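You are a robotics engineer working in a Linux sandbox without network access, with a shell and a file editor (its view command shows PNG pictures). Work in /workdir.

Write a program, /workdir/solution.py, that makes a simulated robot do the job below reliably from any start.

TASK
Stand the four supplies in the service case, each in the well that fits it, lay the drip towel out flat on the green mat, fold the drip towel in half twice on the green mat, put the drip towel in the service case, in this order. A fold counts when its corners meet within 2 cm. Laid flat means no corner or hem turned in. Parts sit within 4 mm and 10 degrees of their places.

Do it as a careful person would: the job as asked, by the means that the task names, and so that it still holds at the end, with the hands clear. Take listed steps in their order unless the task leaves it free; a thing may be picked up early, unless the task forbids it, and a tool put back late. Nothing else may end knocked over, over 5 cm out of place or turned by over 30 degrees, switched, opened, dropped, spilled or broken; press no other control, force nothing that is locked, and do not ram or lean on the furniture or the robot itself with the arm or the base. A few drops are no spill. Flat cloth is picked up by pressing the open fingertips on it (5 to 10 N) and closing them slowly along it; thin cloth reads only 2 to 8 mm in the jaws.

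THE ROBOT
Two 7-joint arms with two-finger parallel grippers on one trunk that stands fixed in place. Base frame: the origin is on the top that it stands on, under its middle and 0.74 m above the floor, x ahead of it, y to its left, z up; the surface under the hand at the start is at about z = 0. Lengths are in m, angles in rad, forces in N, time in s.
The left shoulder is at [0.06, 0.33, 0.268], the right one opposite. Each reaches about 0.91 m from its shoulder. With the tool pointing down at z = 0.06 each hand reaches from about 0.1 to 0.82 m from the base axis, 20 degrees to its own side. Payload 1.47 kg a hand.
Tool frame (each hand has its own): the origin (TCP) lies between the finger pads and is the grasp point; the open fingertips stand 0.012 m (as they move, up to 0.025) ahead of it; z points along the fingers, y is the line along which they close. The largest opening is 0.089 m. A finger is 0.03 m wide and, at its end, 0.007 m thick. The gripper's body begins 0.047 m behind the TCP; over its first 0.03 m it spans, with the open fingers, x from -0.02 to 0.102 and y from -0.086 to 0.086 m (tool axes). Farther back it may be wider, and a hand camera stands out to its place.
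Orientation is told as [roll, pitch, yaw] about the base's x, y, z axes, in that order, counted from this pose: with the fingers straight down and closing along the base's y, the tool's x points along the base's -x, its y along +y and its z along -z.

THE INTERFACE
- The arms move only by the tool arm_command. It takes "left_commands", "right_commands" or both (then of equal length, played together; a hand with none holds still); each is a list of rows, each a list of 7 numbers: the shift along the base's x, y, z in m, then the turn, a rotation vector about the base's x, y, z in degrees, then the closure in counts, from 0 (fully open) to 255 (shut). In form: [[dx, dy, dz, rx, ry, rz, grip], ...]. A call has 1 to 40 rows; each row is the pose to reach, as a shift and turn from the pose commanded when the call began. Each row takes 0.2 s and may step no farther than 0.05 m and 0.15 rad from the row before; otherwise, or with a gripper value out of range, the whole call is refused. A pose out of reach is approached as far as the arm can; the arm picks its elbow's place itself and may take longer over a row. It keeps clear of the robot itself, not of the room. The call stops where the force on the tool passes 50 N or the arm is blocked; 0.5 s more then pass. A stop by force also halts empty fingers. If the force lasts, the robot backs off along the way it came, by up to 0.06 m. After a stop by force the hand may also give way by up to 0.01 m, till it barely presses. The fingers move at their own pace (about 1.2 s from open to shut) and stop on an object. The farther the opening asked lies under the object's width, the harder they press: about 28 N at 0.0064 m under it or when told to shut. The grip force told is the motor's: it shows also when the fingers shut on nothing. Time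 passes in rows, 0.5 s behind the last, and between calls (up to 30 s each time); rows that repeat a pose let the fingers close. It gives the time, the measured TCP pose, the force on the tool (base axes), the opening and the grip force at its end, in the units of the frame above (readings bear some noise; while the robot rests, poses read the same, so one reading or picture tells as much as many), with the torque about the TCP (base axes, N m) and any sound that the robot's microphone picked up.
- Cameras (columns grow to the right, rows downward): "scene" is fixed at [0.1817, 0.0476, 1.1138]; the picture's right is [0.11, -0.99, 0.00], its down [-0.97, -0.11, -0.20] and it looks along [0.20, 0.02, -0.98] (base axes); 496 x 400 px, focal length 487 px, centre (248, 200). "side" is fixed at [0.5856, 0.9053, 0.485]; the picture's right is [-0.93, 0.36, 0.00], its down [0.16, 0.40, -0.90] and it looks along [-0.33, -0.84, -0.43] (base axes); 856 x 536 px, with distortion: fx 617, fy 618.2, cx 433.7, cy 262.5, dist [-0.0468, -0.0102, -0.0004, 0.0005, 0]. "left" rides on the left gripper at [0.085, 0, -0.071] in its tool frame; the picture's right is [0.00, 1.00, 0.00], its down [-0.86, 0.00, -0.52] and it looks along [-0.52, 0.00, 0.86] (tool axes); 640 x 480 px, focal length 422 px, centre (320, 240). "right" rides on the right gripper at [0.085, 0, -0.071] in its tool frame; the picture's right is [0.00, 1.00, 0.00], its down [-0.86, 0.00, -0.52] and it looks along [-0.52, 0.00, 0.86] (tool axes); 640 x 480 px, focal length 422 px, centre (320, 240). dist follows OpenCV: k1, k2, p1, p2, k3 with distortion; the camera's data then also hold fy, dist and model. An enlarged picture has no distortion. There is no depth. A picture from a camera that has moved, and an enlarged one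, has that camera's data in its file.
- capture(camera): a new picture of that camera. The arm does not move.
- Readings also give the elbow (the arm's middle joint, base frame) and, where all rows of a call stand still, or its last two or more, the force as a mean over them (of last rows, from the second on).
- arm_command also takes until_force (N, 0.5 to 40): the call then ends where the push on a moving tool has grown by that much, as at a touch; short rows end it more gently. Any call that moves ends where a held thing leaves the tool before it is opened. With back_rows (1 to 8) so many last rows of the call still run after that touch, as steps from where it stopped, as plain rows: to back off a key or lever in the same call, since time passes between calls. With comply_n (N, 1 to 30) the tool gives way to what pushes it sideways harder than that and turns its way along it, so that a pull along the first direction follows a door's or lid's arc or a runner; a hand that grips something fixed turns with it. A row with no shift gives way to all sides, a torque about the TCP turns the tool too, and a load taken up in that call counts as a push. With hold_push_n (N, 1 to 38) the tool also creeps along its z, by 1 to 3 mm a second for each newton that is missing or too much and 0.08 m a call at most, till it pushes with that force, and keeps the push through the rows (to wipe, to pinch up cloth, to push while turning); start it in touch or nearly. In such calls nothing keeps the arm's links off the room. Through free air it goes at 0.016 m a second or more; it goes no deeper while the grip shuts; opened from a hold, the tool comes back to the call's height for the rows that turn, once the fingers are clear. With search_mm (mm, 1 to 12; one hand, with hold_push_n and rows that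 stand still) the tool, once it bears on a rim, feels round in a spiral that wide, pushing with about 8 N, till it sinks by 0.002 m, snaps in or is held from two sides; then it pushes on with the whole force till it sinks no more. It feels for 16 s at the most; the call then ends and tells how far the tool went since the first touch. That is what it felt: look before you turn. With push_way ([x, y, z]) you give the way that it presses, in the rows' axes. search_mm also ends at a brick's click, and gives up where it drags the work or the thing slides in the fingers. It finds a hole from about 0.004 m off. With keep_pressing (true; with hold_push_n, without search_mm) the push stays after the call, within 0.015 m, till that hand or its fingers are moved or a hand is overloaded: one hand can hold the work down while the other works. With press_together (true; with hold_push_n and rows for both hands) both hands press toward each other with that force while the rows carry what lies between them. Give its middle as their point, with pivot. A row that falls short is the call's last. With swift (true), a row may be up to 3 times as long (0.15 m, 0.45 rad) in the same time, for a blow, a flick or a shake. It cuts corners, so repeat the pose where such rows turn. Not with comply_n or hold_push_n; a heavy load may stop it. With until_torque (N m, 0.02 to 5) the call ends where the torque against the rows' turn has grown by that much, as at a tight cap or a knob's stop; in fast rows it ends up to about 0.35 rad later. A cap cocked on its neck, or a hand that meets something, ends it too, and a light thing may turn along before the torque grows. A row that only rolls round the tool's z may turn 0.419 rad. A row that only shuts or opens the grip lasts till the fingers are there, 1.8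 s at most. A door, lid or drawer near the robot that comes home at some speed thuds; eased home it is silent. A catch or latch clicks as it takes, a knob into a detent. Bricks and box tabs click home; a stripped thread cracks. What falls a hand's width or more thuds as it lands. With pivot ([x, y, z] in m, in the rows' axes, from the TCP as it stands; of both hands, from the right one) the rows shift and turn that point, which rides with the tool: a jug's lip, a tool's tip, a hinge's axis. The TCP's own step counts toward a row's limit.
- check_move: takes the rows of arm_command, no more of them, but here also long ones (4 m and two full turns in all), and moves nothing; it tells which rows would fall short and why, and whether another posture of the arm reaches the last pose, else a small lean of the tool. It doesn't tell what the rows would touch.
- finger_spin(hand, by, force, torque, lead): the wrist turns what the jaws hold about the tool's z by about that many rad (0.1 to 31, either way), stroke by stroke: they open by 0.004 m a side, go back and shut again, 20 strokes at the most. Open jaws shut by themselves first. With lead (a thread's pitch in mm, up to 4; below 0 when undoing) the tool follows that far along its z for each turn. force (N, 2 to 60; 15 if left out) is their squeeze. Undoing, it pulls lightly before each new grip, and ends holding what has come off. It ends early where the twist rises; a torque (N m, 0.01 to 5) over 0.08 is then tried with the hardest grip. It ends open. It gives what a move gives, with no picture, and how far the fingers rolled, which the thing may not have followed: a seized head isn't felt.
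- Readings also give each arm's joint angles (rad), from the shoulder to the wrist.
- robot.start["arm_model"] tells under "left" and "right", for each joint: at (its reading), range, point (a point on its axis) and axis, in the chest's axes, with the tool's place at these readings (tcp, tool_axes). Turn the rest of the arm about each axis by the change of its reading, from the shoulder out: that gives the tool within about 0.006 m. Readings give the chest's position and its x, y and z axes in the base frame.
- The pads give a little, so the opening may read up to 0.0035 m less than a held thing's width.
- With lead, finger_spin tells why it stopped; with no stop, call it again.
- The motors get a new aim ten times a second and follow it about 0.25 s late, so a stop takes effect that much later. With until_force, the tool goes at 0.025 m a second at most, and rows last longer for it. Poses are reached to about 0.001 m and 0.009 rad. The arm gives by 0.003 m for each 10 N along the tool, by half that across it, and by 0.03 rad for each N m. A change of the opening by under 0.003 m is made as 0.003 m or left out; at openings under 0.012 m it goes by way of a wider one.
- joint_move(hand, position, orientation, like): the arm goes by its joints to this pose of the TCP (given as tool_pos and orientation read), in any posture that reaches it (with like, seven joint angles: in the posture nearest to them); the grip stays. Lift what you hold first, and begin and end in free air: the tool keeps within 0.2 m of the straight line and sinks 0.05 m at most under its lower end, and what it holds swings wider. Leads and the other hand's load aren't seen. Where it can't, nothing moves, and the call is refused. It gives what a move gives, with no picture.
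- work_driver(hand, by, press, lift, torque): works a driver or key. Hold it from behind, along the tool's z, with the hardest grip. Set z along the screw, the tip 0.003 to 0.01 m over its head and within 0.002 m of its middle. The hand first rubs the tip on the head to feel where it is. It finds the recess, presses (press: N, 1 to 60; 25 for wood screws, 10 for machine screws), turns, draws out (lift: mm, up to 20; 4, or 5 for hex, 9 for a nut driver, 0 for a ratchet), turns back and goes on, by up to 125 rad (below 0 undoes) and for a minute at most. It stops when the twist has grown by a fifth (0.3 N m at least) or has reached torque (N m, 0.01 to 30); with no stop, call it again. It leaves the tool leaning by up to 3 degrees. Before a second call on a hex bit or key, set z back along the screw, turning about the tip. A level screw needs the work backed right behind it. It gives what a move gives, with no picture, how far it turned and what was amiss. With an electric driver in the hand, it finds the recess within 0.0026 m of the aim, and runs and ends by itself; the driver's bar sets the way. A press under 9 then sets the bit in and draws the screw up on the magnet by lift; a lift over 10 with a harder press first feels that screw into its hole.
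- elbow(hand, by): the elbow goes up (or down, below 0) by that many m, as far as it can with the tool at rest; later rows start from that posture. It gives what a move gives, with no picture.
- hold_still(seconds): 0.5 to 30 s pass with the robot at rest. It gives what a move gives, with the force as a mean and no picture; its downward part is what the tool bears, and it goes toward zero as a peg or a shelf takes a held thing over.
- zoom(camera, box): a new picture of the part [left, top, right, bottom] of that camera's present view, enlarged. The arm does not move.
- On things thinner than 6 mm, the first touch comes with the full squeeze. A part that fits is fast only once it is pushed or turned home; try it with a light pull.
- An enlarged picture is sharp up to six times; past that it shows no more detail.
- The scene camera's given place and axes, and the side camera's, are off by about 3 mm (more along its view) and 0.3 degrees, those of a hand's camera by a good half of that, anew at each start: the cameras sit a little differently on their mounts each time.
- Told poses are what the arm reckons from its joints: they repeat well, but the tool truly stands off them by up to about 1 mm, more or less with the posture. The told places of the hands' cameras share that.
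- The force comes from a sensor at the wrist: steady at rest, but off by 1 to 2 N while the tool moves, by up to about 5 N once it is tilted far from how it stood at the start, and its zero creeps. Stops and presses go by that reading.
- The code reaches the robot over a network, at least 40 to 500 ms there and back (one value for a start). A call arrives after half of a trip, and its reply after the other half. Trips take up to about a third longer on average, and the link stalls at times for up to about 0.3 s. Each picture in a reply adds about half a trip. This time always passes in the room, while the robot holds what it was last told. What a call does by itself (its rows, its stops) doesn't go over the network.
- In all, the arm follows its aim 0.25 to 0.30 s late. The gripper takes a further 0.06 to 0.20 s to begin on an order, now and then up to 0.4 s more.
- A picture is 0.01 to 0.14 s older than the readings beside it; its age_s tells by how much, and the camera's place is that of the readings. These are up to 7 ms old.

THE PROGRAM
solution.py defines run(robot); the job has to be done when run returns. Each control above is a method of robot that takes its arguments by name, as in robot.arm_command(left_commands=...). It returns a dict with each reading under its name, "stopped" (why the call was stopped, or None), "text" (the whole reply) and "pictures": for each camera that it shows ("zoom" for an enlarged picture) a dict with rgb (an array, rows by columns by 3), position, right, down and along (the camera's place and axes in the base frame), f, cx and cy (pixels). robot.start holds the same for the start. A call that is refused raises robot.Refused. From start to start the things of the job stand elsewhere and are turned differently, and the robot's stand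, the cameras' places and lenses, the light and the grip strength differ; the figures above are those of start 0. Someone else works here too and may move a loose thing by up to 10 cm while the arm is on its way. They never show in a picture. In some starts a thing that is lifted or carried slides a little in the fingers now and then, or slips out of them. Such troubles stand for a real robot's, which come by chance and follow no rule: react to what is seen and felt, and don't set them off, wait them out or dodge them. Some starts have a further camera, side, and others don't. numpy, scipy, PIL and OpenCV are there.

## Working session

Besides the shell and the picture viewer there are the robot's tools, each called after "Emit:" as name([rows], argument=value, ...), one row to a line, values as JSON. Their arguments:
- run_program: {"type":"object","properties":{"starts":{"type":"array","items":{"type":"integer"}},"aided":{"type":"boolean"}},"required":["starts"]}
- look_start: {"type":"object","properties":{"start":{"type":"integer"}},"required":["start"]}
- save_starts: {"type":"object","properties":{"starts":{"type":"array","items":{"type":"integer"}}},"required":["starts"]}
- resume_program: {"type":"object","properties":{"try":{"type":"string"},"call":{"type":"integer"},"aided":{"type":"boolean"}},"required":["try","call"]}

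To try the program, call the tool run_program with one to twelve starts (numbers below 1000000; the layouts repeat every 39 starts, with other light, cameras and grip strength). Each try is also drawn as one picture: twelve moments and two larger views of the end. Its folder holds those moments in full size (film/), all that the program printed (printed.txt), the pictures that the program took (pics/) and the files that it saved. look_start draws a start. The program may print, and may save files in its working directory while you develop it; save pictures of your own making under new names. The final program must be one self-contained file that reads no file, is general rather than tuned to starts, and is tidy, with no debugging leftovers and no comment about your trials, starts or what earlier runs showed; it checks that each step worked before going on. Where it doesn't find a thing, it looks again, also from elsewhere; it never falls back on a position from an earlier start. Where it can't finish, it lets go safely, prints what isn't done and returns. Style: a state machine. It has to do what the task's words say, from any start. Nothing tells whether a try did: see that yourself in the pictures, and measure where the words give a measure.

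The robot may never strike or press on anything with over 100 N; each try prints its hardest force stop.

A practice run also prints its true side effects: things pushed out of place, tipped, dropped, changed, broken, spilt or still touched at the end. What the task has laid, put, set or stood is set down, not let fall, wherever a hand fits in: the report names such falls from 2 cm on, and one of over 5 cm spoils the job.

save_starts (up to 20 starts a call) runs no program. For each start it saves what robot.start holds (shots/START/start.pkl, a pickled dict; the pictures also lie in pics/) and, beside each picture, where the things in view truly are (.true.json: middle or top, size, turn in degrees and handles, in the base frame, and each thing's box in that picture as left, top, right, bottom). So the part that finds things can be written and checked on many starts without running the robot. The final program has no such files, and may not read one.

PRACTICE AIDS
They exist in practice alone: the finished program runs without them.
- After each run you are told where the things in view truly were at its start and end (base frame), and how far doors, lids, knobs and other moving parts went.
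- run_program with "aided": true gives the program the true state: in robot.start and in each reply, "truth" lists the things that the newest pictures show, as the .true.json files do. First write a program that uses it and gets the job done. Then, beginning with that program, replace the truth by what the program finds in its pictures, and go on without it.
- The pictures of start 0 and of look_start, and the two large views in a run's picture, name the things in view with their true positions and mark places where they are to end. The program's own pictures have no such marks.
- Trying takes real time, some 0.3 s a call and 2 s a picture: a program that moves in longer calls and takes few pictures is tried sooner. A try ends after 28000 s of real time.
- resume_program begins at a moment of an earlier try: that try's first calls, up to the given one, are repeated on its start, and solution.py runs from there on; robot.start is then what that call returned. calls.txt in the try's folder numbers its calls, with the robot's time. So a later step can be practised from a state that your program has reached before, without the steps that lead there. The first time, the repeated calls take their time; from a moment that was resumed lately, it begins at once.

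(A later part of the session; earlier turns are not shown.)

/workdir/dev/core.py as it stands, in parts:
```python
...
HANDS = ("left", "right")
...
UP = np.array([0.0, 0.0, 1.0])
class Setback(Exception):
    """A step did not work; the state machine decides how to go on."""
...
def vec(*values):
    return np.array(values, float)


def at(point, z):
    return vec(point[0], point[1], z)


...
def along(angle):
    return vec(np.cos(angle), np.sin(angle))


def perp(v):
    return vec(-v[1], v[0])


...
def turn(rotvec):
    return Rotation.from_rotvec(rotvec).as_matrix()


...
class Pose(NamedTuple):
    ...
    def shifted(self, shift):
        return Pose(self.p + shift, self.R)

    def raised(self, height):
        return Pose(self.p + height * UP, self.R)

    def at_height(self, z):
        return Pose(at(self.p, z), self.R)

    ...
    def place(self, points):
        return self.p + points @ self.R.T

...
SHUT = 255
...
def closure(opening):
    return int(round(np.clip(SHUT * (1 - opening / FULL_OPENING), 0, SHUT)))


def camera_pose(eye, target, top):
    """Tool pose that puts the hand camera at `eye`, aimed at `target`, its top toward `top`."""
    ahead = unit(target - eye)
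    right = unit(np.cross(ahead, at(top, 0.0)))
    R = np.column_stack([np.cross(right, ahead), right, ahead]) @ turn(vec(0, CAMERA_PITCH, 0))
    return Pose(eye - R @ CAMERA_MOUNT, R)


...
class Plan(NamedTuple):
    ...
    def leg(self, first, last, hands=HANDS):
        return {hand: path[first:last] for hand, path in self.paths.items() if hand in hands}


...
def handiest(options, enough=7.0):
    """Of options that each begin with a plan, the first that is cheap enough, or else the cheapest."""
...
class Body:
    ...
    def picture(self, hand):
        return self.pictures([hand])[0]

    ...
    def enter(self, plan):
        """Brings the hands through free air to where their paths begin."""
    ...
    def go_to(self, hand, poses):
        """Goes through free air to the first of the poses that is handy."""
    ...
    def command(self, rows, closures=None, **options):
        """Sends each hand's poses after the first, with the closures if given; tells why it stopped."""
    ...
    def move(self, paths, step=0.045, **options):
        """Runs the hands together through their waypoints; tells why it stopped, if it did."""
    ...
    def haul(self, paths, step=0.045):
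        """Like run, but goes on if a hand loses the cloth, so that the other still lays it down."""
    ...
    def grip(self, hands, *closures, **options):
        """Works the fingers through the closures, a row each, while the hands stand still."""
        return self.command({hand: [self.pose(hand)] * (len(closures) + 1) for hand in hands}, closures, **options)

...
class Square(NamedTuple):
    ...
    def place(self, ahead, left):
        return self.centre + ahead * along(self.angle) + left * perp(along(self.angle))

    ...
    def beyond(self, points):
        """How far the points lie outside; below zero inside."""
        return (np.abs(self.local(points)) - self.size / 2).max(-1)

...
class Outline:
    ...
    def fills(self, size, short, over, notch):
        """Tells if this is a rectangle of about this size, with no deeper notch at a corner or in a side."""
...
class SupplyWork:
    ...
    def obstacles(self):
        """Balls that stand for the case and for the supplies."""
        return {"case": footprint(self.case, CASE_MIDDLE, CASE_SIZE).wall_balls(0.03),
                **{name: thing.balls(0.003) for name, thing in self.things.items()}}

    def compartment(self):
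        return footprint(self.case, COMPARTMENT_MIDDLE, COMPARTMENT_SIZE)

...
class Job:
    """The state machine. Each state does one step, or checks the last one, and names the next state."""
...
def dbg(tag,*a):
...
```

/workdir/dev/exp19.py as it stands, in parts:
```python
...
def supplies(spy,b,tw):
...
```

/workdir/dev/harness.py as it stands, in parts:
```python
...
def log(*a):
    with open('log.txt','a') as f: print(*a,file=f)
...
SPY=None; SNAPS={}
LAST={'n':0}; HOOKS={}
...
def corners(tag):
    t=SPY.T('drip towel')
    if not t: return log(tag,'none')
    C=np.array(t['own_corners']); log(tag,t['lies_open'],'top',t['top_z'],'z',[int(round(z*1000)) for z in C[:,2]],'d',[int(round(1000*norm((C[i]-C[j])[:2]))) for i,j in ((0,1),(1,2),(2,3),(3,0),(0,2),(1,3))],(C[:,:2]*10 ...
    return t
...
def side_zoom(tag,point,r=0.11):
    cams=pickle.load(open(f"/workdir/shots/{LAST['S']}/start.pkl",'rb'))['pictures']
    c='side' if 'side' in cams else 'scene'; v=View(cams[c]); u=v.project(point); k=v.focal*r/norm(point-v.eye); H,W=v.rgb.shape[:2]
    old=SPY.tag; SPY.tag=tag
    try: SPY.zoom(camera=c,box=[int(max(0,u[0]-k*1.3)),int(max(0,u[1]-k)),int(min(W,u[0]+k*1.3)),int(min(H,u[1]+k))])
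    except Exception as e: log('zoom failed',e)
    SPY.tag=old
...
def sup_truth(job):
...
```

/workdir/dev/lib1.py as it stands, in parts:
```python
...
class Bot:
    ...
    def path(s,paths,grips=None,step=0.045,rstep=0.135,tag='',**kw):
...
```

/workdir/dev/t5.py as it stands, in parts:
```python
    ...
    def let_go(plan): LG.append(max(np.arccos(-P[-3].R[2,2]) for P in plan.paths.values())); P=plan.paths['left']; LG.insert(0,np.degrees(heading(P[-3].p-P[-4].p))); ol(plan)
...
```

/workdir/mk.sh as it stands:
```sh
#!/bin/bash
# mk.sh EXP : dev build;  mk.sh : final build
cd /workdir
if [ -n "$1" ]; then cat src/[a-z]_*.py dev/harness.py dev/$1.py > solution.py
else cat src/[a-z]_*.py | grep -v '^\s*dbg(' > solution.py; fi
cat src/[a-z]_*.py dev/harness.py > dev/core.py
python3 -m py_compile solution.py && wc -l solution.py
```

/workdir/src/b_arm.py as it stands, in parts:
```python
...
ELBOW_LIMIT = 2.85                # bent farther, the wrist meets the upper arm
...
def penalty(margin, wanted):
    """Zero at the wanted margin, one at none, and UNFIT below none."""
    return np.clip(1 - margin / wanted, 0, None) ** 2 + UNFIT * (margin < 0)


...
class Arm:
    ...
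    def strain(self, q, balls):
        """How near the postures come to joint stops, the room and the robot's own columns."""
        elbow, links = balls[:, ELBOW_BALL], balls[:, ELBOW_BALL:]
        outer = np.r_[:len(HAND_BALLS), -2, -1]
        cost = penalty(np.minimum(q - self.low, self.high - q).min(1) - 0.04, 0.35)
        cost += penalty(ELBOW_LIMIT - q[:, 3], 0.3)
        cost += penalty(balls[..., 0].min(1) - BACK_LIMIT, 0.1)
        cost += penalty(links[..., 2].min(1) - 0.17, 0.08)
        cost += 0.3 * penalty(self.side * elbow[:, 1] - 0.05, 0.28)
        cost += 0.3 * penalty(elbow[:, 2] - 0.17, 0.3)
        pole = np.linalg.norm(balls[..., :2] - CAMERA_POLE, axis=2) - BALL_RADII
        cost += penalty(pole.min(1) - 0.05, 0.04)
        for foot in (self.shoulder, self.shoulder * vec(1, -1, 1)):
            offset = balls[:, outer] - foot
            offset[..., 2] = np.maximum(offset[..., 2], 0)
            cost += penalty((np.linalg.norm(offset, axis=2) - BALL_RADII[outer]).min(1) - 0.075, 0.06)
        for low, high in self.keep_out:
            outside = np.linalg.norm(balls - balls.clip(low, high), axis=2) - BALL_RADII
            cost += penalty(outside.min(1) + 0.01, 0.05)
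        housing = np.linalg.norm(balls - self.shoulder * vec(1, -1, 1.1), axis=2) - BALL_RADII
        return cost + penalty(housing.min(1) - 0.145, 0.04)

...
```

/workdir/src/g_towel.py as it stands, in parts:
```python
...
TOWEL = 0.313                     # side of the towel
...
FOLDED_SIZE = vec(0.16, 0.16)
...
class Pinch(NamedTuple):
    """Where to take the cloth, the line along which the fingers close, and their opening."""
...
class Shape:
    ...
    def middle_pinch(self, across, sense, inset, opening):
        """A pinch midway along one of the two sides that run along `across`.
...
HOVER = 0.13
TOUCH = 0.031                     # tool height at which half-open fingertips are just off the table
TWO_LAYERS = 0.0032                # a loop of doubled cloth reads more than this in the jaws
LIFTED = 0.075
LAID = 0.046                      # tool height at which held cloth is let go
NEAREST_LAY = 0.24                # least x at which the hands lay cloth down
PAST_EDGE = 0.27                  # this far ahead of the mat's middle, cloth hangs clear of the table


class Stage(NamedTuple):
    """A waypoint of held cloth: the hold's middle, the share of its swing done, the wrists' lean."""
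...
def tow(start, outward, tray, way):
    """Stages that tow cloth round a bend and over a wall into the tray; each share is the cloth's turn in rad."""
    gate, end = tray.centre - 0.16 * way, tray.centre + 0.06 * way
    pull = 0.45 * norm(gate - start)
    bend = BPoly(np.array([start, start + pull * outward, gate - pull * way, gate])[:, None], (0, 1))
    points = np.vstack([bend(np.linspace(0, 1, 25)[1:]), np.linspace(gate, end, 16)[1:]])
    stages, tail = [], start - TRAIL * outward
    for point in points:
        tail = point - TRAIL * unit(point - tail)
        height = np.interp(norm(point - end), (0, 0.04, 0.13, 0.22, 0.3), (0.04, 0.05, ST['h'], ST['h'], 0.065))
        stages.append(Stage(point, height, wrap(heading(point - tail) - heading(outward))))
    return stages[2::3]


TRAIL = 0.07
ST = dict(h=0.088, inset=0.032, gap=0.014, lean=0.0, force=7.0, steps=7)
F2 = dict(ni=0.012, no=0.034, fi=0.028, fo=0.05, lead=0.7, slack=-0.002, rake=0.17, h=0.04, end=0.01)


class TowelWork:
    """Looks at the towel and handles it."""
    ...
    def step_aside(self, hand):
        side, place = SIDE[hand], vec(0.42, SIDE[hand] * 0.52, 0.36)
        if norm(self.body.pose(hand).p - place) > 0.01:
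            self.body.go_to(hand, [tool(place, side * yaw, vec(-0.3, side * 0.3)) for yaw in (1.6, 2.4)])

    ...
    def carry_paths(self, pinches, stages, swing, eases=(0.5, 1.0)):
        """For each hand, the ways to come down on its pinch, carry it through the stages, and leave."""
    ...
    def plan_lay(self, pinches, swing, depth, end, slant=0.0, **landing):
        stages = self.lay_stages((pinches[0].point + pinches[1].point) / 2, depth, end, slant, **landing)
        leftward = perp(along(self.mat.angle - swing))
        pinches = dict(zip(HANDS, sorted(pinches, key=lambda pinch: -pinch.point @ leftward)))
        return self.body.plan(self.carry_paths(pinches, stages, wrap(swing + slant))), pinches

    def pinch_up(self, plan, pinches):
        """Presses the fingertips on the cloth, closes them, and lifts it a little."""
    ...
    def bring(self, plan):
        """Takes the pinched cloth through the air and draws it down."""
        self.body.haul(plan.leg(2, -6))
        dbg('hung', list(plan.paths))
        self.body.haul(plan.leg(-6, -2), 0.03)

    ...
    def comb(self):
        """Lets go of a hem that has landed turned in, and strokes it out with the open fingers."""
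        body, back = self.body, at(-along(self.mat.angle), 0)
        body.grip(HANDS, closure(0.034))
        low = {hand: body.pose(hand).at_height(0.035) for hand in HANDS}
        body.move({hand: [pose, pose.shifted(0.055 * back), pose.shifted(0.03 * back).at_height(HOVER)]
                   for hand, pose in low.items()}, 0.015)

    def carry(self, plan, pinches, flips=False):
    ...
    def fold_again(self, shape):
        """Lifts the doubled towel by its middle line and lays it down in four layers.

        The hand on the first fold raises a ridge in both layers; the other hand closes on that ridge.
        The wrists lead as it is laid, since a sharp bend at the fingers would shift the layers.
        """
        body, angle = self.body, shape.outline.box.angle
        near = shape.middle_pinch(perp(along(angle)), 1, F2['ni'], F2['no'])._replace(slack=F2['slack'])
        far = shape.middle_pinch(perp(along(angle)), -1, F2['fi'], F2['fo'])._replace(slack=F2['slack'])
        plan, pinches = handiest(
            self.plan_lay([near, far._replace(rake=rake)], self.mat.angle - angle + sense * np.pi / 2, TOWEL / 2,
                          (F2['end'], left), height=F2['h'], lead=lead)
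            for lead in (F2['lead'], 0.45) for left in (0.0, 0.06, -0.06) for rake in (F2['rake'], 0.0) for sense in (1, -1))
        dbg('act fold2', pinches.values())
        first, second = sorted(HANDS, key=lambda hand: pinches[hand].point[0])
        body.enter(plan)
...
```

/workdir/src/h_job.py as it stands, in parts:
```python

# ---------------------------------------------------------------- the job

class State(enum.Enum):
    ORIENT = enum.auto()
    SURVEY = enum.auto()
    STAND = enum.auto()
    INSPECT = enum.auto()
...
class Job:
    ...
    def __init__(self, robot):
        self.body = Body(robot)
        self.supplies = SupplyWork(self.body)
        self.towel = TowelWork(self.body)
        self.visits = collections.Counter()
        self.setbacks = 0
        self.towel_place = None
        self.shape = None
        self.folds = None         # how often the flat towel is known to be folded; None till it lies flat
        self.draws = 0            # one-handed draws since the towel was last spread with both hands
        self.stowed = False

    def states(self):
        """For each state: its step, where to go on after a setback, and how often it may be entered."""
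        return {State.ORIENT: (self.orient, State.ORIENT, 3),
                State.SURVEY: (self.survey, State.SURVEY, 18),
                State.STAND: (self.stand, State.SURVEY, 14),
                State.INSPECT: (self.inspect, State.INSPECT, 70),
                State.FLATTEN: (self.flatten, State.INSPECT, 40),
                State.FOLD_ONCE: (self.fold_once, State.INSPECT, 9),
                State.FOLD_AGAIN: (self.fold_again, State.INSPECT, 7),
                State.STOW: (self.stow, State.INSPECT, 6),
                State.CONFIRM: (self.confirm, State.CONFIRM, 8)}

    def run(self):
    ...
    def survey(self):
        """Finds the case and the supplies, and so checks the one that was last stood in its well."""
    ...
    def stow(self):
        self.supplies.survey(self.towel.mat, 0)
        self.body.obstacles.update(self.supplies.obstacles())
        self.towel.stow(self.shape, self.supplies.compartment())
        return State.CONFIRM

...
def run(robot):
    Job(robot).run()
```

View /workdir/dev/m0.png

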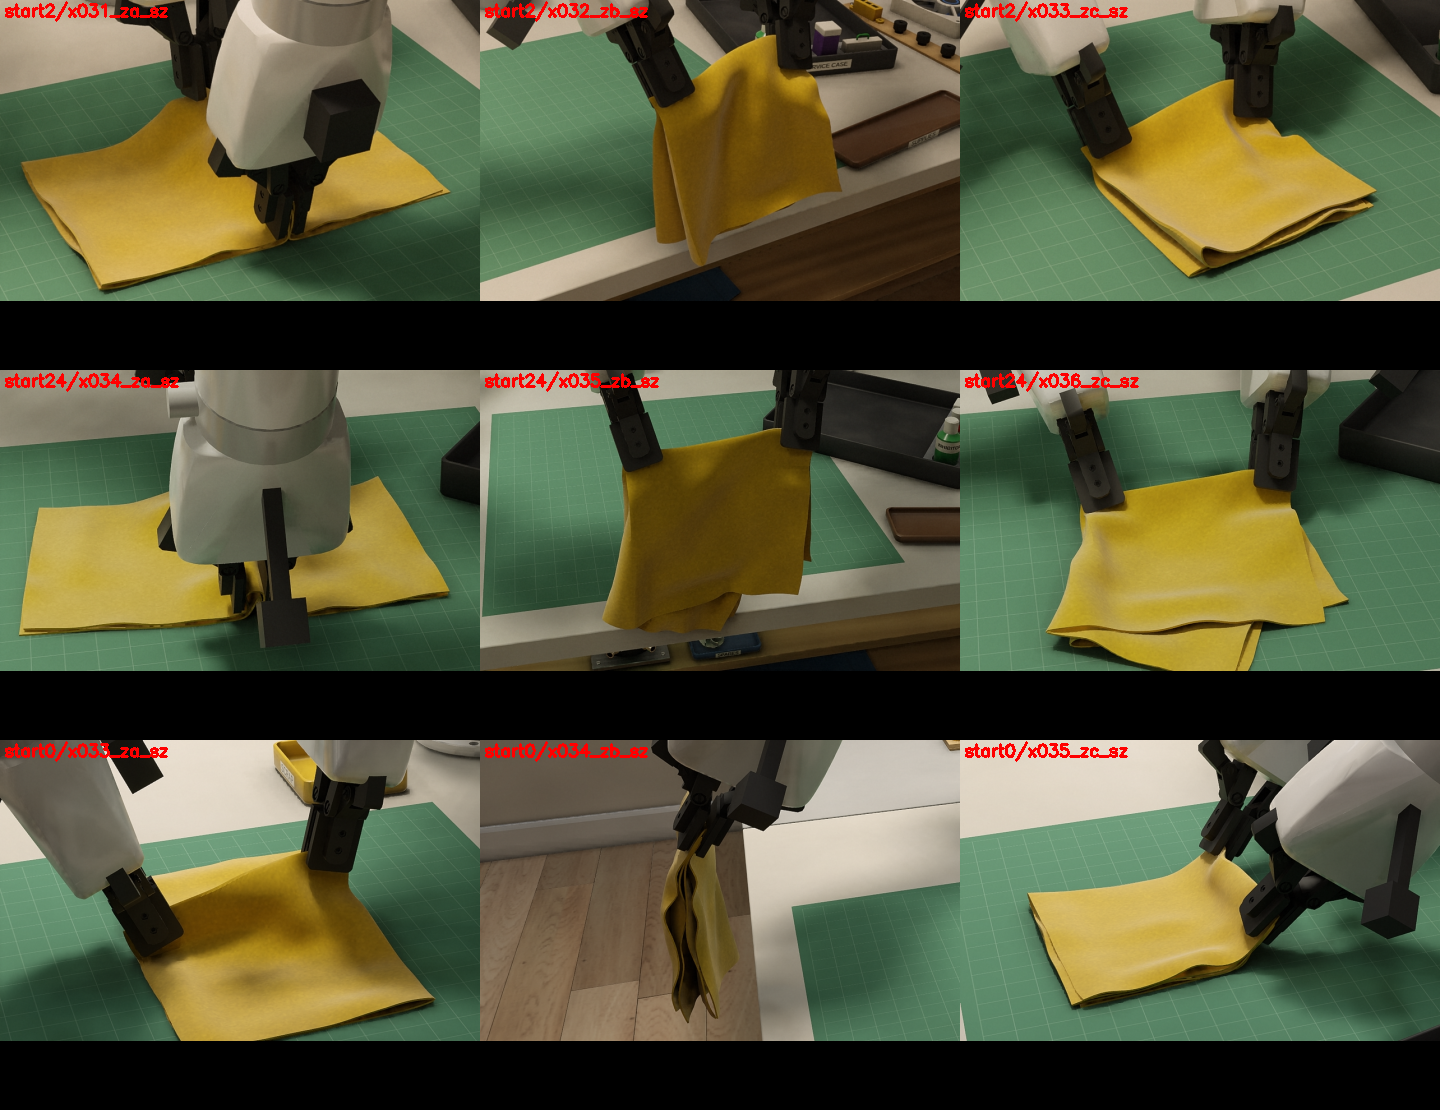

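```bash
cd /workdir; cp -r src dev/src_bak_ctx9; python3 - <<'EOF'
import re
p='src/g_towel.py'; s=open(p).read()
s=s.replace('''TWO_LAYERS = 0.0032                # a loop of doubled cloth reads more than this in the jaws
''','''DOUBLE_LOOP = (0.0031, 0.0075)    # a loop of doubled cloth reads this in the jaws; a bunch reads more
''')
s=s.replace('''PAST_EDGE = 0.27                  # this far ahead of the mat's middle, cloth hangs clear of the table
''','''PAST_EDGE = 0.27                  # this far ahead of the mat's middle, cloth hangs clear of the table
TRAIL = 0.07                      # towed cloth turns like a trailer of this length
OVER_WALL = 0.088                 # tool height at which towed cloth crosses the case's wall
''')
s=s.replace('''TRAIL = 0.07
ST = dict(h=0.088, inset=0.032, gap=0.014, lean=0.0, force=7.0, steps=7)
F2 = dict(ni=0.012, no=0.034, fi=0.028, fo=0.05, lead=0.7, slack=-0.002, rake=0.17, h=0.04, end=0.01)


''','')
s=s.replace("ST['h'], ST['h']","OVER_WALL, OVER_WALL").replace("tray.centre + 0.06 * way","tray.centre + 0.068 * way")
s=s.replace('''        low = {hand: body.pose(hand).at_height(0.035) for hand in HANDS}
        body.move({hand: [pose, pose.shifted(0.055 * back), pose.shifted(0.03 * back).at_height(HOVER)]
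                   for hand, pose in low.items()}, 0.015)
''','''        strokes = ((-0.02, LAID), (-0.025, 0.034), (0.05, 0.034), (0.03, HOVER))
        body.move({hand: [body.pose(hand).shifted(run * back).at_height(z) for run, z in strokes] for hand in HANDS}, 0.015)
''')
a=s.index('        near = shape.middle_pinch(perp(along(angle)), 1,'); 
s=s[:a]+'''        near = shape.middle_pinch(perp(along(angle)), 1, 0.012, 0.034)._replace(slack=-0.002)
        far = shape.middle_pinch(perp(along(angle)), -1, 0.028, 0.05)._replace(slack=-0.002, rake=0.17)
        plan, pinches = handiest(
            (self.plan_lay([near, far], self.mat.angle - angle + sense * np.pi / 2, TOWEL / 2, (0.035, left),
                           height=0.04, lead=lead)
             for lead in (0.7, 0.5) for left in (0.0, 0.06, -0.06) for sense in (1, -1)), 8.0)
        dbg('act fold2', pinches.values())
        first, second = sorted(HANDS, key=lambda hand: pinches[hand].point[0])
        body.enter(plan)
        self.pinch_up(plan, {first: pinches[first]})
        if not self.holds_all_layers(first):
            body.run(plan.leg(1, 2, [first]), 0.025)
            self.pinch_up(plan, {first: pinches[first]})
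        for lift, opening, press in ((0.0, 0.05, {}), (0.025, 0.05, {}), (0.0, 0.044, {"hold_push_n": 4.0})):
            if lift:
                body.haul({first: [body.pose(first).raised(lift)]}, 0.025)
            body.grip([second], closure(opening))
            body.run(plan.leg(1, 2, [second]), 0.025)
            dbg('ridge', [second])
            body.grip([second], *[closure(opening)] * 3 * len(press), SHUT, **press)
            dbg('pinched', [second])
            if self.holds_all_layers(second):
                break
        if not all(self.holds_all_layers(hand) for hand in HANDS):
            raise Setback("the fingers did not catch both layers cleanly")
        self.bring(plan)
        self.let_go(plan)

    def holds_all_layers(self, hand):
        return DOUBLE_LOOP[0] < self.body.opening(hand) < DOUBLE_LOOP[1]

    def stow(self, shape, tray, inset):
        """Takes the folded towel by its last fold and tows it in over a wall of the compartment."""
        body, inward = self.body, along(shape.outline.box.angle)
        pinch = Pinch(shape.middle_pinch(perp(inward), 1, inset, 0.0).point, inward, inset + 0.014)
        ways = sorted((along(tray.angle + quarter * np.pi / 2) for quarter in (0, 2, -1)),
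                      key=lambda way: -way @ along(self.mat.angle + 1.8))
        self.step_aside("right")
        body.obstacles.pop("case", None)
        aside, tilt = at(-inward * pinch.opening / 2, 0), turn(-0.1 * at(perp(inward), 0))
        paths = [[Pose(pose.p + aside, tilt @ pose.R) for pose in path[:2]] + path[2:] for way in ways[:2] for path in
                 self.carry_paths({"left": pinch}, tow(pinch.point, -inward, tray, way), 1.0, (0, 0.5, 1))["left"]]
        plan = body.plan({"left": paths}, bias=0.3)
        dbg('act stow', [pinch])
        body.enter(plan)
        body.grips["left"] = closure(pinch.opening)
        body.move(plan.leg(1, 2), 0.025)
        self.scoop(pinch)
        dbg('pinched', ['left'])
        if self.holds_all_layers("left"):
            body.haul(plan.leg(2, 3), 0.025)
        if not self.holds_all_layers("left"):
            raise Setback("the fingers did not catch all layers cleanly")
        body.haul(plan.leg(3, -2), 0.03)
        self.let_go(plan)

    def scoop(self, pinch):
        """Closes the left hand on a folded edge; it follows its fingers, so the one on the cloth pins all layers."""
        body = self.body
        openings = [pinch.opening] * 4 + list(np.linspace(pinch.opening, 0.014, 7)) + [0.0] * 3
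        rows = [body.pose("left").shifted(at(pinch.way * (pinch.opening - opening) / 2, 0)) for opening in openings]
        body.command({"left": rows[:1] + rows}, [closure(opening) for opening in openings], hold_push_n=6.0)

    def lies_in(self, tray):
        """Looks down on the compartment, and tells if the towel lies folded within its walls."""
        aim = at(tray.centre, 0)
        self.body.go_to("left", [camera_pose(aim + vec(ahead, 0, 0.42), aim, vec(x, y))
                                 for ahead in (0.03, 0.09) for y in (-1, 1) for x in (0, -0.5, 0.5)])
        self.body.grip(["left"], 0)
        outline, whole = self.outline([self.body.picture("left")])
        dbg('lies in', whole, tray.beyond(outline.points).max(), outline.box.size, outline.area / TOWEL ** 2)
        return whole and tray.beyond(outline.points).max() < 0.007 and outline.fills(FOLDED_SIZE, 0.012, 0.018, 0.025)
'''
open(p,'w').write(s)
p='src/h_job.py'; s=open(p).read()
s=s.replace('''        self.stowed = False
''','')
s=s.replace('''        self.towel.stow(self.shape, self.supplies.compartment())
''','''        inset = SCOOP_INSETS[(self.visits[State.STOW] - 1) % len(SCOOP_INSETS)]
        self.towel.stow(self.shape, self.supplies.compartment(), inset)
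''')
s=s.replace('''        self.supplies.survey(self.towel.mat, 0)
        dbg('confirmed', self)
        return State.DONE
''','''        self.supplies.survey(self.towel.mat, self.visits[State.CONFIRM] - 1)
        self.body.obstacles.update(self.supplies.obstacles())
        tray = self.supplies.compartment()
        self.folds, self.towel_place = None, tray.centre - vec(0, 0.15)
        dbg('confirmed', self)
        return State.DONE if self.towel.lies_in(tray) else State.INSPECT
''')
s=s.replace("State.CONFIRM: (self.confirm, State.CONFIRM, 8)","State.CONFIRM: (self.confirm, State.INSPECT, 8)").replace("State.STOW: (self.stow, State.INSPECT, 6)","State.STOW: (self.stow, State.INSPECT, 9)")
s=s.replace('''# ---------------------------------------------------------------- the job

''','''# ---------------------------------------------------------------- the job

SCOOP_INSETS = (0.021, 0.016, 0.025)      # how far from its edge the folded towel is pinned, attempt by attempt


''')
open(p,'w').write(s)
p='src/b_arm.py'; s=open(p).read()
s=s.replace('''        cost += penalty(ELBOW_LIMIT - q[:, 3], 0.3)
''','''        cost += penalty(ELBOW_LIMIT - q[:, 3], 0.3)
        cost += penalty(np.abs(q[:, 5]), 0.5)
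''')
open(p,'w').write(s)
EOF
./mk.sh exp20; cat dev/t5.py
```

```text
2115 solution.py
from fake import *
import sys
COST=[]
core.dbg=lambda t,*a:(COST.append(a[0]) if t=="enter" else print(t,*a) if t=="spread plan" and os.environ.get("D") else None)
def poly(pts):
    blob=np.zeros(MAP_SHAPE,np.uint8); cv2.fillPoly(blob,[((pts-MAP_CORNER)/MAP_CELL)[:,::-1].astype(np.int32)],1); return Shape(Outline(blob),lambda p:np.full(p.shape[:-1],0.002))
def sq(c,a,b_,ang): return poly(Square(c,ang,vec(a,b_)).corners())
core.calibrate=lambda l,m:({h:np.zeros(6) for h in HANDS},m)
STEPS=sys.argv[1].split(','); F2.update(eval(os.environ.get('F2','{}')))
for S in map(int,sys.argv[2:]):
    rng=np.random.default_rng(S)
    R=Fake(S); b=Body(R); w=TowelWork(b); R.verbose=bool(os.environ.get("V")); R.held=0.004
    w.mat=true_mat(S); core.find_mat=lambda v:w.mat; b.keep_near(w.mat.centre)
    sw=SupplyWork(b); c=true_case(S); sw.case=upright(at(c.place(*-CASE_MIDDLE),0),c.angle); sw.things={s.name:Thing(s.model,s.well(sw.case)) for s in SUPPLIES}
    b.obstacles.update(sw.obstacles()); b.obstacles['scrap']=Square(w.mat.place(-0.16,-0.285),0,SCRAP_TRAY).wall_balls(0.025)
    tw=true0(S,'drip towel'); o=poly(np.array(tw[0]['corners'])[:,:2]) if tw else sq(w.mat.place(0.05,-0.3),0.2,0.13,0.2)
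    b.pictures=lambda h:[None]*len(h)
    if os.environ.get('D'): diagnose(b)
    out=[]; ol=w.let_go; LG=[]
    def let_go(plan): LG.append(max(np.arccos(-P[-3].R[2,2]) for P in plan.paths.values())); P=plan.paths['left']; LG.insert(0,np.degrees(heading(P[-3].p-P[-4].p))); ol(plan)
    w.let_go=let_go
    def step(name,f):
        if name not in STEPS and STEPS!=['all']: return
        try:
            if name!='cal': w.watch(w.mat.place(0,-0.25) if name=='draw' else w.mat.centre)
            t0=time.time(); n=len(COST); r=f(); out.append(f"{name} {max(COST[n:]+[0]):.1f}/{time.time()-t0:.0f}s"+(' NONE' if r is None and name[:2]=='sp' else '')+(f' lean {LG[-1]:.2f} hd {LG[0]:.0f}' if name in('f2','stow') else ''))
        except Setback as e: out.append(f'{name} FAIL {e}')
    step('cal',lambda:w.align_cameras(None))
    step('draw',lambda:w.draw_out(o))
    h=w.mat.place(-0.13,-0.1); d=along(0.42); n=perp(d)
    cone=poly(np.array([h,h+0.27*d-0.1*n,h+0.37*d,h+0.27*d+0.1*n])); cone.costs[(cone.points-h)@d<0.27]=9; cone.costs[(cone.points-h)@d>0.27]*=0.3
    step('spV',lambda:w.spread(cone,9))
    step('spread',lambda:w.spread(sq(w.mat.place(0.04,-0.03),.31,.31,rng.uniform(-0.6,0.6)),3))
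    step('f1',lambda:w.fold_once(sq(w.mat.place(0.02,-0.02),.31,.31,rng.normal(0,0.05))))
    step('f2',lambda:w.fold_again(sq(w.mat.place(0.01,-0.02),.155,.31,rng.normal(0,0.04))))
    step('stow',lambda:w.stow(sq(w.mat.place(0.065,0),.16,.16,rng.normal(0,0.04)),sw.compartment()))
    print(S,' | '.join(out),flush=True)
```

```bash
cd /workdir; python3 - <<'EOF'
p='src/g_towel.py'; s=open(p).read()
s=s.replace('''        body.obstacles.pop("case", None)
''','')
s=s.replace('''        plan = body.plan({"left": paths}, bias=0.3)
''','''        walls = body.obstacles.pop("case")
        plan = body.plan({"left": paths}, bias=0.3)
        body.obstacles["case"] = walls
''')
open(p,'w').write(s)
s=open('dev/t5.py').read()
s=s.replace("; F2.update(eval(os.environ.get('F2','{}')))","").replace("w.mat.place(0.065,0),.16,.16,rng.normal(0,0.04)),sw.compartment())","w.mat.place(0.09,0),.16,.16,rng.normal(0,0.04)),sw.compartment(),0.021)")
open('dev/t5.py','w').write(s)
EOF
cat > dev/exp22.py <<'EOF'

def experiment(spy,S):
    LAST['S']=S%39; LAST['cams']=spy.start['pictures']; log('cams',list(LAST['cams']))
    job=Job(spy); w=job.towel; old=w.bring; b=job.body
    def bring(plan):
        if SPY.tag not in('foldagain',): return old(plan)
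        mid=lambda:np.mean([b.pose(h).p for h in plan.paths],0)
        side_zoom('za',mid()-0.02*UP,0.1); corners('  st a')
        b.haul(plan.leg(2,-6)); dbg('hung',list(plan.paths)); side_zoom('zb',mid()-0.09*UP,0.13); corners('  st b')
        b.haul(plan.leg(-6,-2),0.03); side_zoom('zc',at(mid(),0.02)+vec(0.04,0,0),0.11); corners('  st c')
    w.bring=bring
    oldsurvey=job.supplies.survey
    def survey(*a): oldsurvey(*a); sup_truth(job)
    job.supplies.survey=survey
    oldstates=job.states
    def states():
        d=oldstates()
        if time.time()-spy.t0>2000: d[State.FLATTEN]=(None,None,0)
        return d
    job.states=states
    job.run()
EOF
sed -i "s|    cams=pickle.load(open(f\"/workdir/shots/{LAST\['S'\]}/start.pkl\",'rb'))\['pictures'\]|    cams=LAST.get('cams') or pickle.load(open(f\"/workdir/shots/{LAST['S']}/start.pkl\",'rb'))['pictures']|" dev/harness.py; grep -n "cams=" dev/harness.py
./mk.sh exp22; cd dev; (timeout 550 python3 t5.py all 0 10 17 20 24 > /tmp/a.txt 2>&1 &) ; timeout 550 python3 t5.py all 2 26 38 31 12; sleep 20; cat /tmp/a.txt
```

```text
107:    cams=LAST.get('cams') or pickle.load(open(f"/workdir/shots/{LAST['S']}/start.pkl",'rb'))['pictures']
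2117 solution.py
Traceback (most recent call last):
  File "/workdir/dev/t5.py", line 29, in <module>
    step('draw',lambda:w.draw_out(o))
    ~~~~^^^^^^^^^^^^^^^^^^^^^^^^^^^^^
  File "/workdir/dev/t5.py", line 26, in step
    t0=time.time(); n=len(COST); r=f(); out.append(f"{name} {max(COST[n:]+[0]):.1f}/{time.time()-t0:.0f}s"+(' NONE' if r is None and name[:2]=='sp' else '')+(f' lean {LG[-1]:.2f} hd {LG[0]:.0f}' if name in('f2','stow') else ''))
                                   ~^^
  File "/workdir/dev/t5.py", line 29, in <lambda>
    step('draw',lambda:w.draw_out(o))
                       ~~~~~~~~~~^^^
  File "/workdir/dev/core.py", line 1678, in draw_out
    return self.carry(plan, {hand: pinch})
           ~~~~~~~~~~^^^^^^^^^^^^^^^^^^^^^
  File "/workdir/dev/core.py", line 1662, in carry
    self.let_go(plan)
    ~~~~~~~~~~~^^^^^^
  File "/workdir/dev/t5.py", line 20, in let_go
    def let_go(plan): LG.append(max(np.arccos(-P[-3].R[2,2]) for P in plan.paths.values())); P=plan.paths['left']; LG.insert(0,np.degrees(heading(P[-3].p-P[-4].p))); ol(plan)
                                                                                               ~~~~~~~~~~^^^^^^^^
KeyError: 'left'Traceback (most recent call last):
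  File "/workdir/dev/t5.py", line 29, in <module>
    step('draw',lambda:w.draw_out(o))
    ~~~~^^^^^^^^^^^^^^^^^^^^^^^^^^^^^
  File "/workdir/dev/t5.py", line 26, in step
    t0=time.time(); n=len(COST); r=f(); out.append(f"{name} {max(COST[n:]+[0]):.1f}/{time.time()-t0:.0f}s"+(' NONE' if r is None and name[:2]=='sp' else '')+(f' lean {LG[-1]:.2f} hd {LG[0]:.0f}' if name in('f2','stow') else ''))
                                   ~^^
  File "/workdir/dev/t5.py", line 29, in <lambda>
    step('draw',lambda:w.draw_out(o))
                       ~~~~~~~~~~^^^
  File "/workdir/dev/core.py", line 1678, in draw_out
    return self.carry(plan, {hand: pinch})
           ~~~~~~~~~~^^^^^^^^^^^^^^^^^^^^^
  File "/workdir/dev/core.py", line 1662, in carry
    self.let_go(plan)
    ~~~~~~~~~~~^^^^^^
  File "/workdir/dev/t5.py", line 20, in let_go
    def let_go(plan): LG.append(max(np.arccos(-P[-3].R[2,2]) for P in plan.paths.values())); P=plan.paths['left']; LG.insert(0,np.degrees(heading(P[-3].p-P[-4].p))); ol(plan)
                                                                                               ~~~~~~~~~~^^^^^^^^
KeyError: 'left'
```

```bash
cd /workdir/dev; sed -i "s/P=plan.paths\['left'\];/P=list(plan.paths.values())[0];/" t5.py; (timeout 560 python3 t5.py all 0 10 17 20 24 > /tmp/a.txt 2>&1 &) ; timeout 550 python3 t5.py all 2 26 38 31 12; sleep 20; cat /tmp/a.txt
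```

```text
2 cal 0.6/1s | draw 1.0/4s | spV 1.4/9s | spread 1.8/1s | f1 0.9/1s | f2 6.8/1s lean 0.75 hd 180 | stow 1.9/2s lean 0.37 hd 78
26 cal 1.2/1s | draw 1.3/3s | spV 1.2/8s | spread 4.0/1s | f1 0.6/1s | f2 FAIL the right hand did not arrive | stow 4.1/1s lean 0.44 hd 99
38 cal 0.6/1s | draw 0.8/4s | spV 2.8/5s | spread 3.3/1s | f1 1.0/1s | f2 4.9/1s lean 0.74 hd 180 | stow 0.9/2s lean 0.00 hd 90
31 cal 0.8/1s | draw 8.2/2s | spV 3.5/9s | spread 2.5/2s | f1 0.6/2s | f2 6.1/3s lean 0.75 hd 180 | stow 1.6/1s lean 0.39 hd 76
12 cal 0.7/1s | draw 0.8/4s | spV 1.1/1s | spread 2.3/1s | f1 1.0/1s | f2 4.6/1s lean 0.75 hd 180 | stow 0.9/2s lean 0.00 hd 94
0 cal 0.7/2s | draw 1.0/3s | spV 1.1/1s | spread 2.5/1s | f1 1.1/1s | f2 4.6/1s lean 0.75 hd 180 | stow 0.7/3s lean 0.00 hd 105
10 cal 0.6/1s | draw 1.0/4s | spV 1.4/9s | spread 5.4/2s | f1 1.1/2s | f2 5.8/2s lean 0.75 hd 180 | stow 3.1/3s lean 0.36 hd 121
17 cal 0.8/1s | draw 0.9/4s | spV 1.3/12s | spread 2.6/1s | f1 0.6/1s | f2 7.1/3s lean 0.75 hd 180 | stow 1.7/2s lean 0.45 hd 131
/workdir/dev/t5.py:20: RuntimeWarning: invalid value encountered in arccos
  def let_go(plan): LG.append(max(np.arccos(-P[-3].R[2,2]) for P in plan.paths.values())); P=list(plan.paths.values())[0]; LG.insert(0,np.degrees(heading(P[-3].p-P[-4].p))); ol(plan)
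20 cal 0.6/1s | draw 0.6/3s | spV 2.8/6s | spread 4.0/1s | f1 1.1/1s | f2 4.9/1s lean 0.75 hd -180 | stow 1.4/3s lean nan hd 90
24 cal 0.6/2s | draw 5.7/3s | spV 1.1/2s | spread 2.5/1s | f1 1.2/1s | f2 5.0/1s lean 0.74 hd 180 | stow 1.5/2s lean 0.23 hd 139
```

```bash
cd /workdir/dev; cat fake.py; V=1 timeout 550 python3 t5.py f2 26 26 2>&1 | tail -30 | cut -c1-250
```

```text
# kinematic fake robot for offline dry runs (pictures from a list of files)
from off import *
import copy
class Fake:
    class Refused(Exception): pass
    def __init__(s,S,read=None):
        s.start=pickle.load(open(f'/workdir/shots/{S}/start.pkl','rb')); s.arms={h:Arm(h,s.start) for h in HANDS}
        s.r={k:v for k,v in s.start.items() if k.startswith(('left_','right_'))}
        if read: s.r.update(read); s.start.update(read)
        s.r['stopped']=None; s.calls=0; s.t=0; s.verbose=False; s.held=0.003
    def setq(s,h,q):
        p,R,_,_=s.arms[h].forward(q[None]); s.r[h+'_joint angles']=q.tolist(); s.r[h+'_tool_pos']=p[0].tolist()
        s.r[h+'_orientation']=Rotation.from_matrix(R[0]@FINGERS_DOWN).as_euler('xyz').tolist()
    def pose(s,h): return Pose(np.array(s.r[h+'_tool_pos']),Rotation.from_euler('xyz',s.r[h+'_orientation']).as_matrix()@FINGERS_DOWN)
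    def joint_move(s,hand,position,orientation,like):
        P=Pose(np.array(position),Rotation.from_euler('xyz',orientation).as_matrix()@FINGERS_DOWN)
        q,m=s.arms[hand].approach(np.array(like)[None],P,5); s.setq(hand,q[0]); s.calls+=1; s.t+=3
        if s.verbose: print('  joint',hand,P.p,np.round(orientation,2))
        return dict(s.r)
    def arm_command(s,left_commands=None,right_commands=None,**k):
        for h,rows in (('left',left_commands),('right',right_commands)):
            if not rows: continue
            assert 1<=len(rows)<=40
            P=s.pose(h); q=np.array(s.r[h+'_joint angles'])[None]; prev=np.zeros(7); pR=np.eye(3)
            for row in np.array(rows,float):
                R=turn(np.radians(row[3:6]))
                assert norm(row[:3]-prev[:3])<=0.05 and norm(rotvec_between(pR,R))<=0.15,(row,prev)
                prev,pR=row,R; q,m=s.arms[h].approach(q,Pose(P.p+row[:3],R@P.R),3)
            s.setq(h,q[0]); s.r[h+'_width']=max(FULL_OPENING*(1-row[6]/255),s.held); n=len(rows)
            if s.verbose: print('  cmd',h,len(rows),s.pose(h).p,np.round(s.r[h+'_orientation'],2),row[6],k)
        s.calls+=1; s.t+=0.2*n+0.7
        return dict(s.r)
def diagnose(b):
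    op=b.plan
    def plan(ch,held=(),bias=0.0):
        P=op(ch,held,bias)
        if P is NO_PLAN:
            offered={(h,i):p for h in ch for i,p in enumerate(ch[h])}; rows=subdivide(offered,0.06,0.2); found={h:[] for h in ch}
            for (h,i),p in offered.items():
                rt=b.routes(h,rows[h,i],p,i,h in held); found[h]+=rt
                if not rt:
                    if h in held:
                        arm=b.arms[h]; q=b.joints(h)[None]
                        for k,pp in enumerate(rows[h,i]):
                            m,miss=arm.approach(q,pp,2); T=terms(arm,m); T['jerk']=penalty(0.7-np.abs(m-q).max(1),0.45); T['miss']=UNFIT*(miss>0.003); q=m
                            if sum(T.values())[0]>=UNFIT: print('    held',h,i,k,len(rows[h,i]),pp.p,{n:round(float(v[0]),1) for n,v in T.items() if v[0]>1}); break
                    else: print('    ',h,i,why(b,h,p),'crowd',round(b.crowding(np.array([r.p+HAND_BALLS[:,:3]@r.R.T for r in rows[h,i]]))))
            print('   found',{h:len(v) for h,v in found.items()})
            if len(found)==2 and all(found.values()):
                G=[(gap_between(a.balls,c.balls).min(),gap_between(a.balls,c.balls).argmin(),a.choice,c.choice) for a,c in itertools.product(*found.values())]
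                print('   best gap',max(G),'n ok',sum(g[0]>0 for g in G))
                a,c=max(itertools.product(*found.values()),key=lambda t:gap_between(t[0].balls,t[1].balls).min()); k=max(G)[1]
                D=np.linalg.norm(a.balls[k][:,None]-c.balls[k][None],axis=-1)-BALL_RADII[:,None]-BALL_RADII; print('   balls',np.unravel_index(D.argmin(),D.shape),len(a.balls))
        return P
    b.plan=plan
  cmd right 4 [ 0.437 -0.21   0.037] [-0.   -0.43  3.06] 111.0 {}
  cmd right 1 [ 0.437 -0.21   0.037] [-0.   -0.43  3.06] 255.0 {}
  cmd left 19 [ 0.628 -0.12   0.201] [-0.6   0.24  1.5 ] 255.0 {}
  cmd right 19 [ 0.628 -0.25   0.202] [-0.6  -0.24  1.65] 255.0 {}
  cmd left 13 [ 0.391 -0.12   0.04 ] [-0.71  0.23  1.48] 255.0 {}
  cmd right 13 [ 0.393 -0.25   0.04 ] [-0.59 -0.24  1.64] 255.0 {}
  cmd left 1 [ 0.391 -0.12   0.04 ] [-0.71  0.23  1.48] 169.0 {}
  cmd right 1 [ 0.393 -0.25   0.04 ] [-0.59 -0.24  1.64] 169.0 {}
  cmd left 5 [ 0.369 -0.112  0.13 ] [-0.71  0.23  1.48] 169.0 {}
  cmd right 5 [ 0.374 -0.258  0.13 ] [-0.59 -0.24  1.64] 169.0 {}
26 f2 4.6/3s lean 0.75 hd 180
  joint left [ 0.393 -0.001  0.39 ] [0.09 0.83 1.64]
  joint right [ 0.393 -0.45   0.39 ] [-0.11  1.   -1.67]
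  joint left [ 0.308 -0.201  0.13 ] [0.   0.26 3.06]
  joint right [ 0.437 -0.21   0.13 ] [ 0.   -0.43  3.06]
  cmd left 4 [ 0.308 -0.201  0.035] [0.   0.26 3.06] 157.0 {}
  cmd left 6 [ 0.308 -0.201  0.035] [0.   0.26 3.06] 255.0 {'hold_push_n': 7.0}
  cmd left 2 [ 0.308 -0.201  0.075] [0.   0.26 3.06] 255.0 {}
  cmd right 1 [ 0.437 -0.21   0.13 ] [-0.   -0.43  3.06] 111.0 {}
  cmd right 4 [ 0.437 -0.21   0.037] [-0.   -0.43  3.06] 111.0 {}
  cmd right 1 [ 0.437 -0.21   0.037] [-0.   -0.43  3.06] 255.0 {}
  cmd left 19 [ 0.628 -0.12   0.201] [-0.6   0.24  1.5 ] 255.0 {}
  cmd right 19 [ 0.628 -0.25   0.202] [-0.6  -0.24  1.65] 255.0 {}
  cmd left 13 [ 0.391 -0.12   0.04 ] [-0.71  0.23  1.48] 255.0 {}
  cmd right 13 [ 0.393 -0.25   0.04 ] [-0.59 -0.24  1.64] 255.0 {}
  cmd left 1 [ 0.391 -0.12   0.04 ] [-0.71  0.23  1.48] 169.0 {}
  cmd right 1 [ 0.393 -0.25   0.04 ] [-0.59 -0.24  1.64] 169.0 {}
  cmd left 5 [ 0.369 -0.112  0.13 ] [-0.71  0.23  1.48] 169.0 {}
  cmd right 5 [ 0.374 -0.258  0.13 ] [-0.59 -0.24  1.64] 169.0 {}
26 f2 4.6/3s lean 0.75 hd 180
```

```bash
cd /workdir/dev; sed -i "s/if s.verbose: print('  cmd',h,len(rows),s.pose(h).p,np.round(s.r\[h+'_orientation'\],2),row\[6\],k)/if s.verbose: print('  cmd',h,len(rows),s.pose(h).p,np.round(s.r[h+'_orientation'],2),row[6],k,np.round(q[0],1),np.round(m,4))/" fake.py; V=1 timeout 550 python3 t5.py all 26 2>&1 | grep -B16 -A0 'joint' | tail -42 | head -24 | cut -c1-250
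```

```text
  cmd right 1 [ 0.393 -0.306  0.391] [-0.08  0.68 -1.62] 0.0 {} [-1.3  1.   2.   1.6  2.8 -1.6  2.3] [0.]
  joint left [ 0.409 -0.074  0.13 ] [0.   0.   1.42]
  joint right [ 0.369 -0.337  0.13 ] [0.   0.01 1.42]
  cmd left 4 [ 0.409 -0.074  0.031] [-0.    0.    1.42] 157.0 {} [-0.1  0.9  1.1  1.9 -1.   1.  -0.2] [0.]
  cmd right 4 [ 0.369 -0.337  0.031] [-0.    0.01  1.42] 157.0 {} [-1.   0.8  1.3  2.4  2.1 -0.9 -0.3] [0.]
  cmd left 6 [ 0.409 -0.074  0.031] [-0.    0.    1.42] 255.0 {'hold_push_n': 7.0} [-0.1  0.9  1.1  1.9 -1.   1.  -0.2] [0.]
  cmd right 6 [ 0.369 -0.337  0.031] [-0.    0.01  1.42] 255.0 {'hold_push_n': 7.0} [-1.   0.8  1.3  2.4  2.1 -0.9 -0.3] [0.]
  cmd left 2 [ 0.409 -0.074  0.075] [-0.    0.    1.42] 255.0 {} [-0.1  0.8  1.2  1.9 -0.9  1.1 -0.3] [0.]
  cmd right 2 [ 0.369 -0.337  0.075] [-0.    0.01  1.42] 255.0 {} [-1.1  0.7  1.5  2.4  2.2 -1.  -0.4] [0.]
  cmd left 14 [ 0.628 -0.075  0.201] [-0.59  0.    1.57] 255.0 {} [ 0.   0.8  1.   1.5 -1.3  1.  -0.2] [0.]
  cmd right 14 [ 0.628 -0.335  0.202] [-0.59 -0.    1.57] 255.0 {} [-0.9  0.8  1.4  1.8  1.8 -0.9 -0.6] [0.]
  cmd left 16 [ 0.31  -0.075  0.035] [-0.    0.    1.57] 255.0 {} [-0.1  0.8  1.2  2.1 -1.   0.9  0.1] [0.]
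  cmd right 16 [ 0.313 -0.335  0.035] [ 0.16 -0.    1.57] 255.0 {} [-1.1  0.8  1.4  2.5  2.2 -1.  -0.5] [0.]
  cmd left 1 [ 0.31  -0.075  0.035] [-0.    0.    1.57] 169.0 {} [-0.1  0.8  1.2  2.1 -1.   0.9  0.1] [0.]
  cmd right 1 [ 0.313 -0.335  0.035] [ 0.16 -0.    1.57] 169.0 {} [-1.1  0.8  1.4  2.5  2.2 -1.  -0.5] [0.]
  cmd left 5 [ 0.31  -0.075  0.13 ] [-0.    0.    1.57] 169.0 {} [-0.3  0.7  1.4  2.1 -0.8  1.1  0. ] [0.]
  cmd right 5 [ 0.319 -0.335  0.13 ] [ 0.16 -0.    1.57] 169.0 {} [-1.3  0.8  1.7  2.4  2.4 -1.2 -0.7] [0.]
  joint right [ 0.625 -0.221  0.552] [-2.03  0.18  2.57]
  joint right [ 0.393 -0.369  0.39 ] [-0.09  0.83 -1.64]
  joint left [ 0.393 -0.001  0.39 ] [0.09 0.83 1.64]
  cmd left 1 [ 0.393 -0.001  0.39 ] [0.09 0.83 1.64] 0.0 {} [-1.4  0.8  2.2  2.2 -0.   0.8 -0.8] [0.]
  cmd right 1 [ 0.393 -0.369  0.39 ] [-0.09  0.83 -1.64] 0.0 {} [-1.6  1.7  2.3  2.  -0.6  1.8 -0.7] [0.]
  joint left [ 0.308 -0.209  0.13 ] [ 0.    0.25 -3.09]
  joint right [ 0.589 -0.201  0.219] [-0.03 -0.17 -2.52]
```

```bash
cd /workdir/dev; V=1 timeout 550 python3 t5.py all 26 2>&1 | tail -36 | head -16 | cut -c1-250
```

```text
  cmd left 1 [ 0.31  -0.075  0.035] [-0.    0.    1.57] 169.0 {} [-0.1  0.8  1.2  2.1 -1.   0.9  0.1] [0.]
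  cmd right 1 [ 0.313 -0.335  0.035] [ 0.16 -0.    1.57] 169.0 {} [-1.1  0.8  1.4  2.5  2.2 -1.  -0.5] [0.]
  cmd left 5 [ 0.31  -0.075  0.13 ] [-0.    0.    1.57] 169.0 {} [-0.3  0.7  1.4  2.1 -0.8  1.1  0. ] [0.]
  cmd right 5 [ 0.319 -0.335  0.13 ] [ 0.16 -0.    1.57] 169.0 {} [-1.3  0.8  1.7  2.4  2.4 -1.2 -0.7] [0.]
  joint right [ 0.625 -0.221  0.552] [-2.03  0.18  2.57]
  joint right [ 0.393 -0.369  0.39 ] [-0.09  0.83 -1.64]
  joint left [ 0.393 -0.001  0.39 ] [0.09 0.83 1.64]
  cmd left 1 [ 0.393 -0.001  0.39 ] [0.09 0.83 1.64] 0.0 {} [-1.4  0.8  2.2  2.2 -0.   0.8 -0.8] [0.]
  cmd right 1 [ 0.393 -0.369  0.39 ] [-0.09  0.83 -1.64] 0.0 {} [-1.6  1.7  2.3  2.  -0.6  1.8 -0.7] [0.]
  joint left [ 0.308 -0.209  0.13 ] [ 0.    0.25 -3.09]
  joint right [ 0.589 -0.201  0.219] [-0.03 -0.17 -2.52]
  joint right [ 0.437 -0.203  0.13 ] [ 0.   -0.42 -3.09]
  cmd left 4 [ 0.308 -0.209  0.035] [ 0.    0.25 -3.09] 157.0 {} [ 0.3  1.8  1.8  1.7 -2.   1.9  1.9] [0.]
  cmd left 6 [ 0.308 -0.209  0.035] [ 0.    0.25 -3.09] 255.0 {'hold_push_n': 7.0} [ 0.3  1.8  1.8  1.7 -2.   1.9  1.9] [0.]
  cmd left 2 [ 0.308 -0.209  0.075] [ 0.    0.25 -3.09] 255.0 {} [ 0.3  1.7  1.8  1.7 -2.   2.   1.9] [0.]
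  cmd right 1 [ 0.437 -0.203  0.13 ] [ 0.   -0.42 -3.09] 111.0 {} [ 2.7 -0.3 -2.4  2.  -0.1  1.3  0.3] [0.]
```

```bash
cd /workdir/dev; V=1 timeout 550 python3 t5.py all 26 2>&1 | tail -20 | head -8 | cut -c1-250
```

```text
  cmd right 4 [ 0.437 -0.203  0.037] [-0.   -0.42 -3.09] 111.0 {} [ 2.8 -0.5 -2.5  2.1 -0.2  1.1  0.4] [0.]
  cmd right 1 [ 0.437 -0.203  0.037] [-0.   -0.42 -3.09] 255.0 {} [ 2.8 -0.5 -2.5  2.1 -0.2  1.1  0.4] [0.]
  cmd left 19 [ 0.629 -0.18   0.201] [-0.6   0.24  1.5 ] 255.0 {} [ 0.1  1.5  1.8  1.3 -2.1  1.4 -0.2] [0.]
  cmd right 19 [ 0.628 -0.31   0.202] [-0.6  -0.24  1.65] 255.0 {} [ 2.5 -0.1 -2.5  2.3  0.7  0.3  1. ] [0.]
  cmd left 13 [ 0.395 -0.18   0.04 ] [-0.51  0.24  1.51] 255.0 {} [-0.1  1.7  1.6  2.  -2.2  1.6  0.3] [0.]
  cmd right 13 [ 0.356 -0.317  0.005] [-0.17 -0.22  1.55] 255.0 {} [ 1.4  0.  -1.3  2.9  1.3  0.2  0.5] [0.079]
  joint right [ 0.393 -0.369  0.39 ] [-0.09  0.83 -1.64]
  joint left [ 0.393 -0.001  0.39 ] [0.09 0.83 1.64]
```

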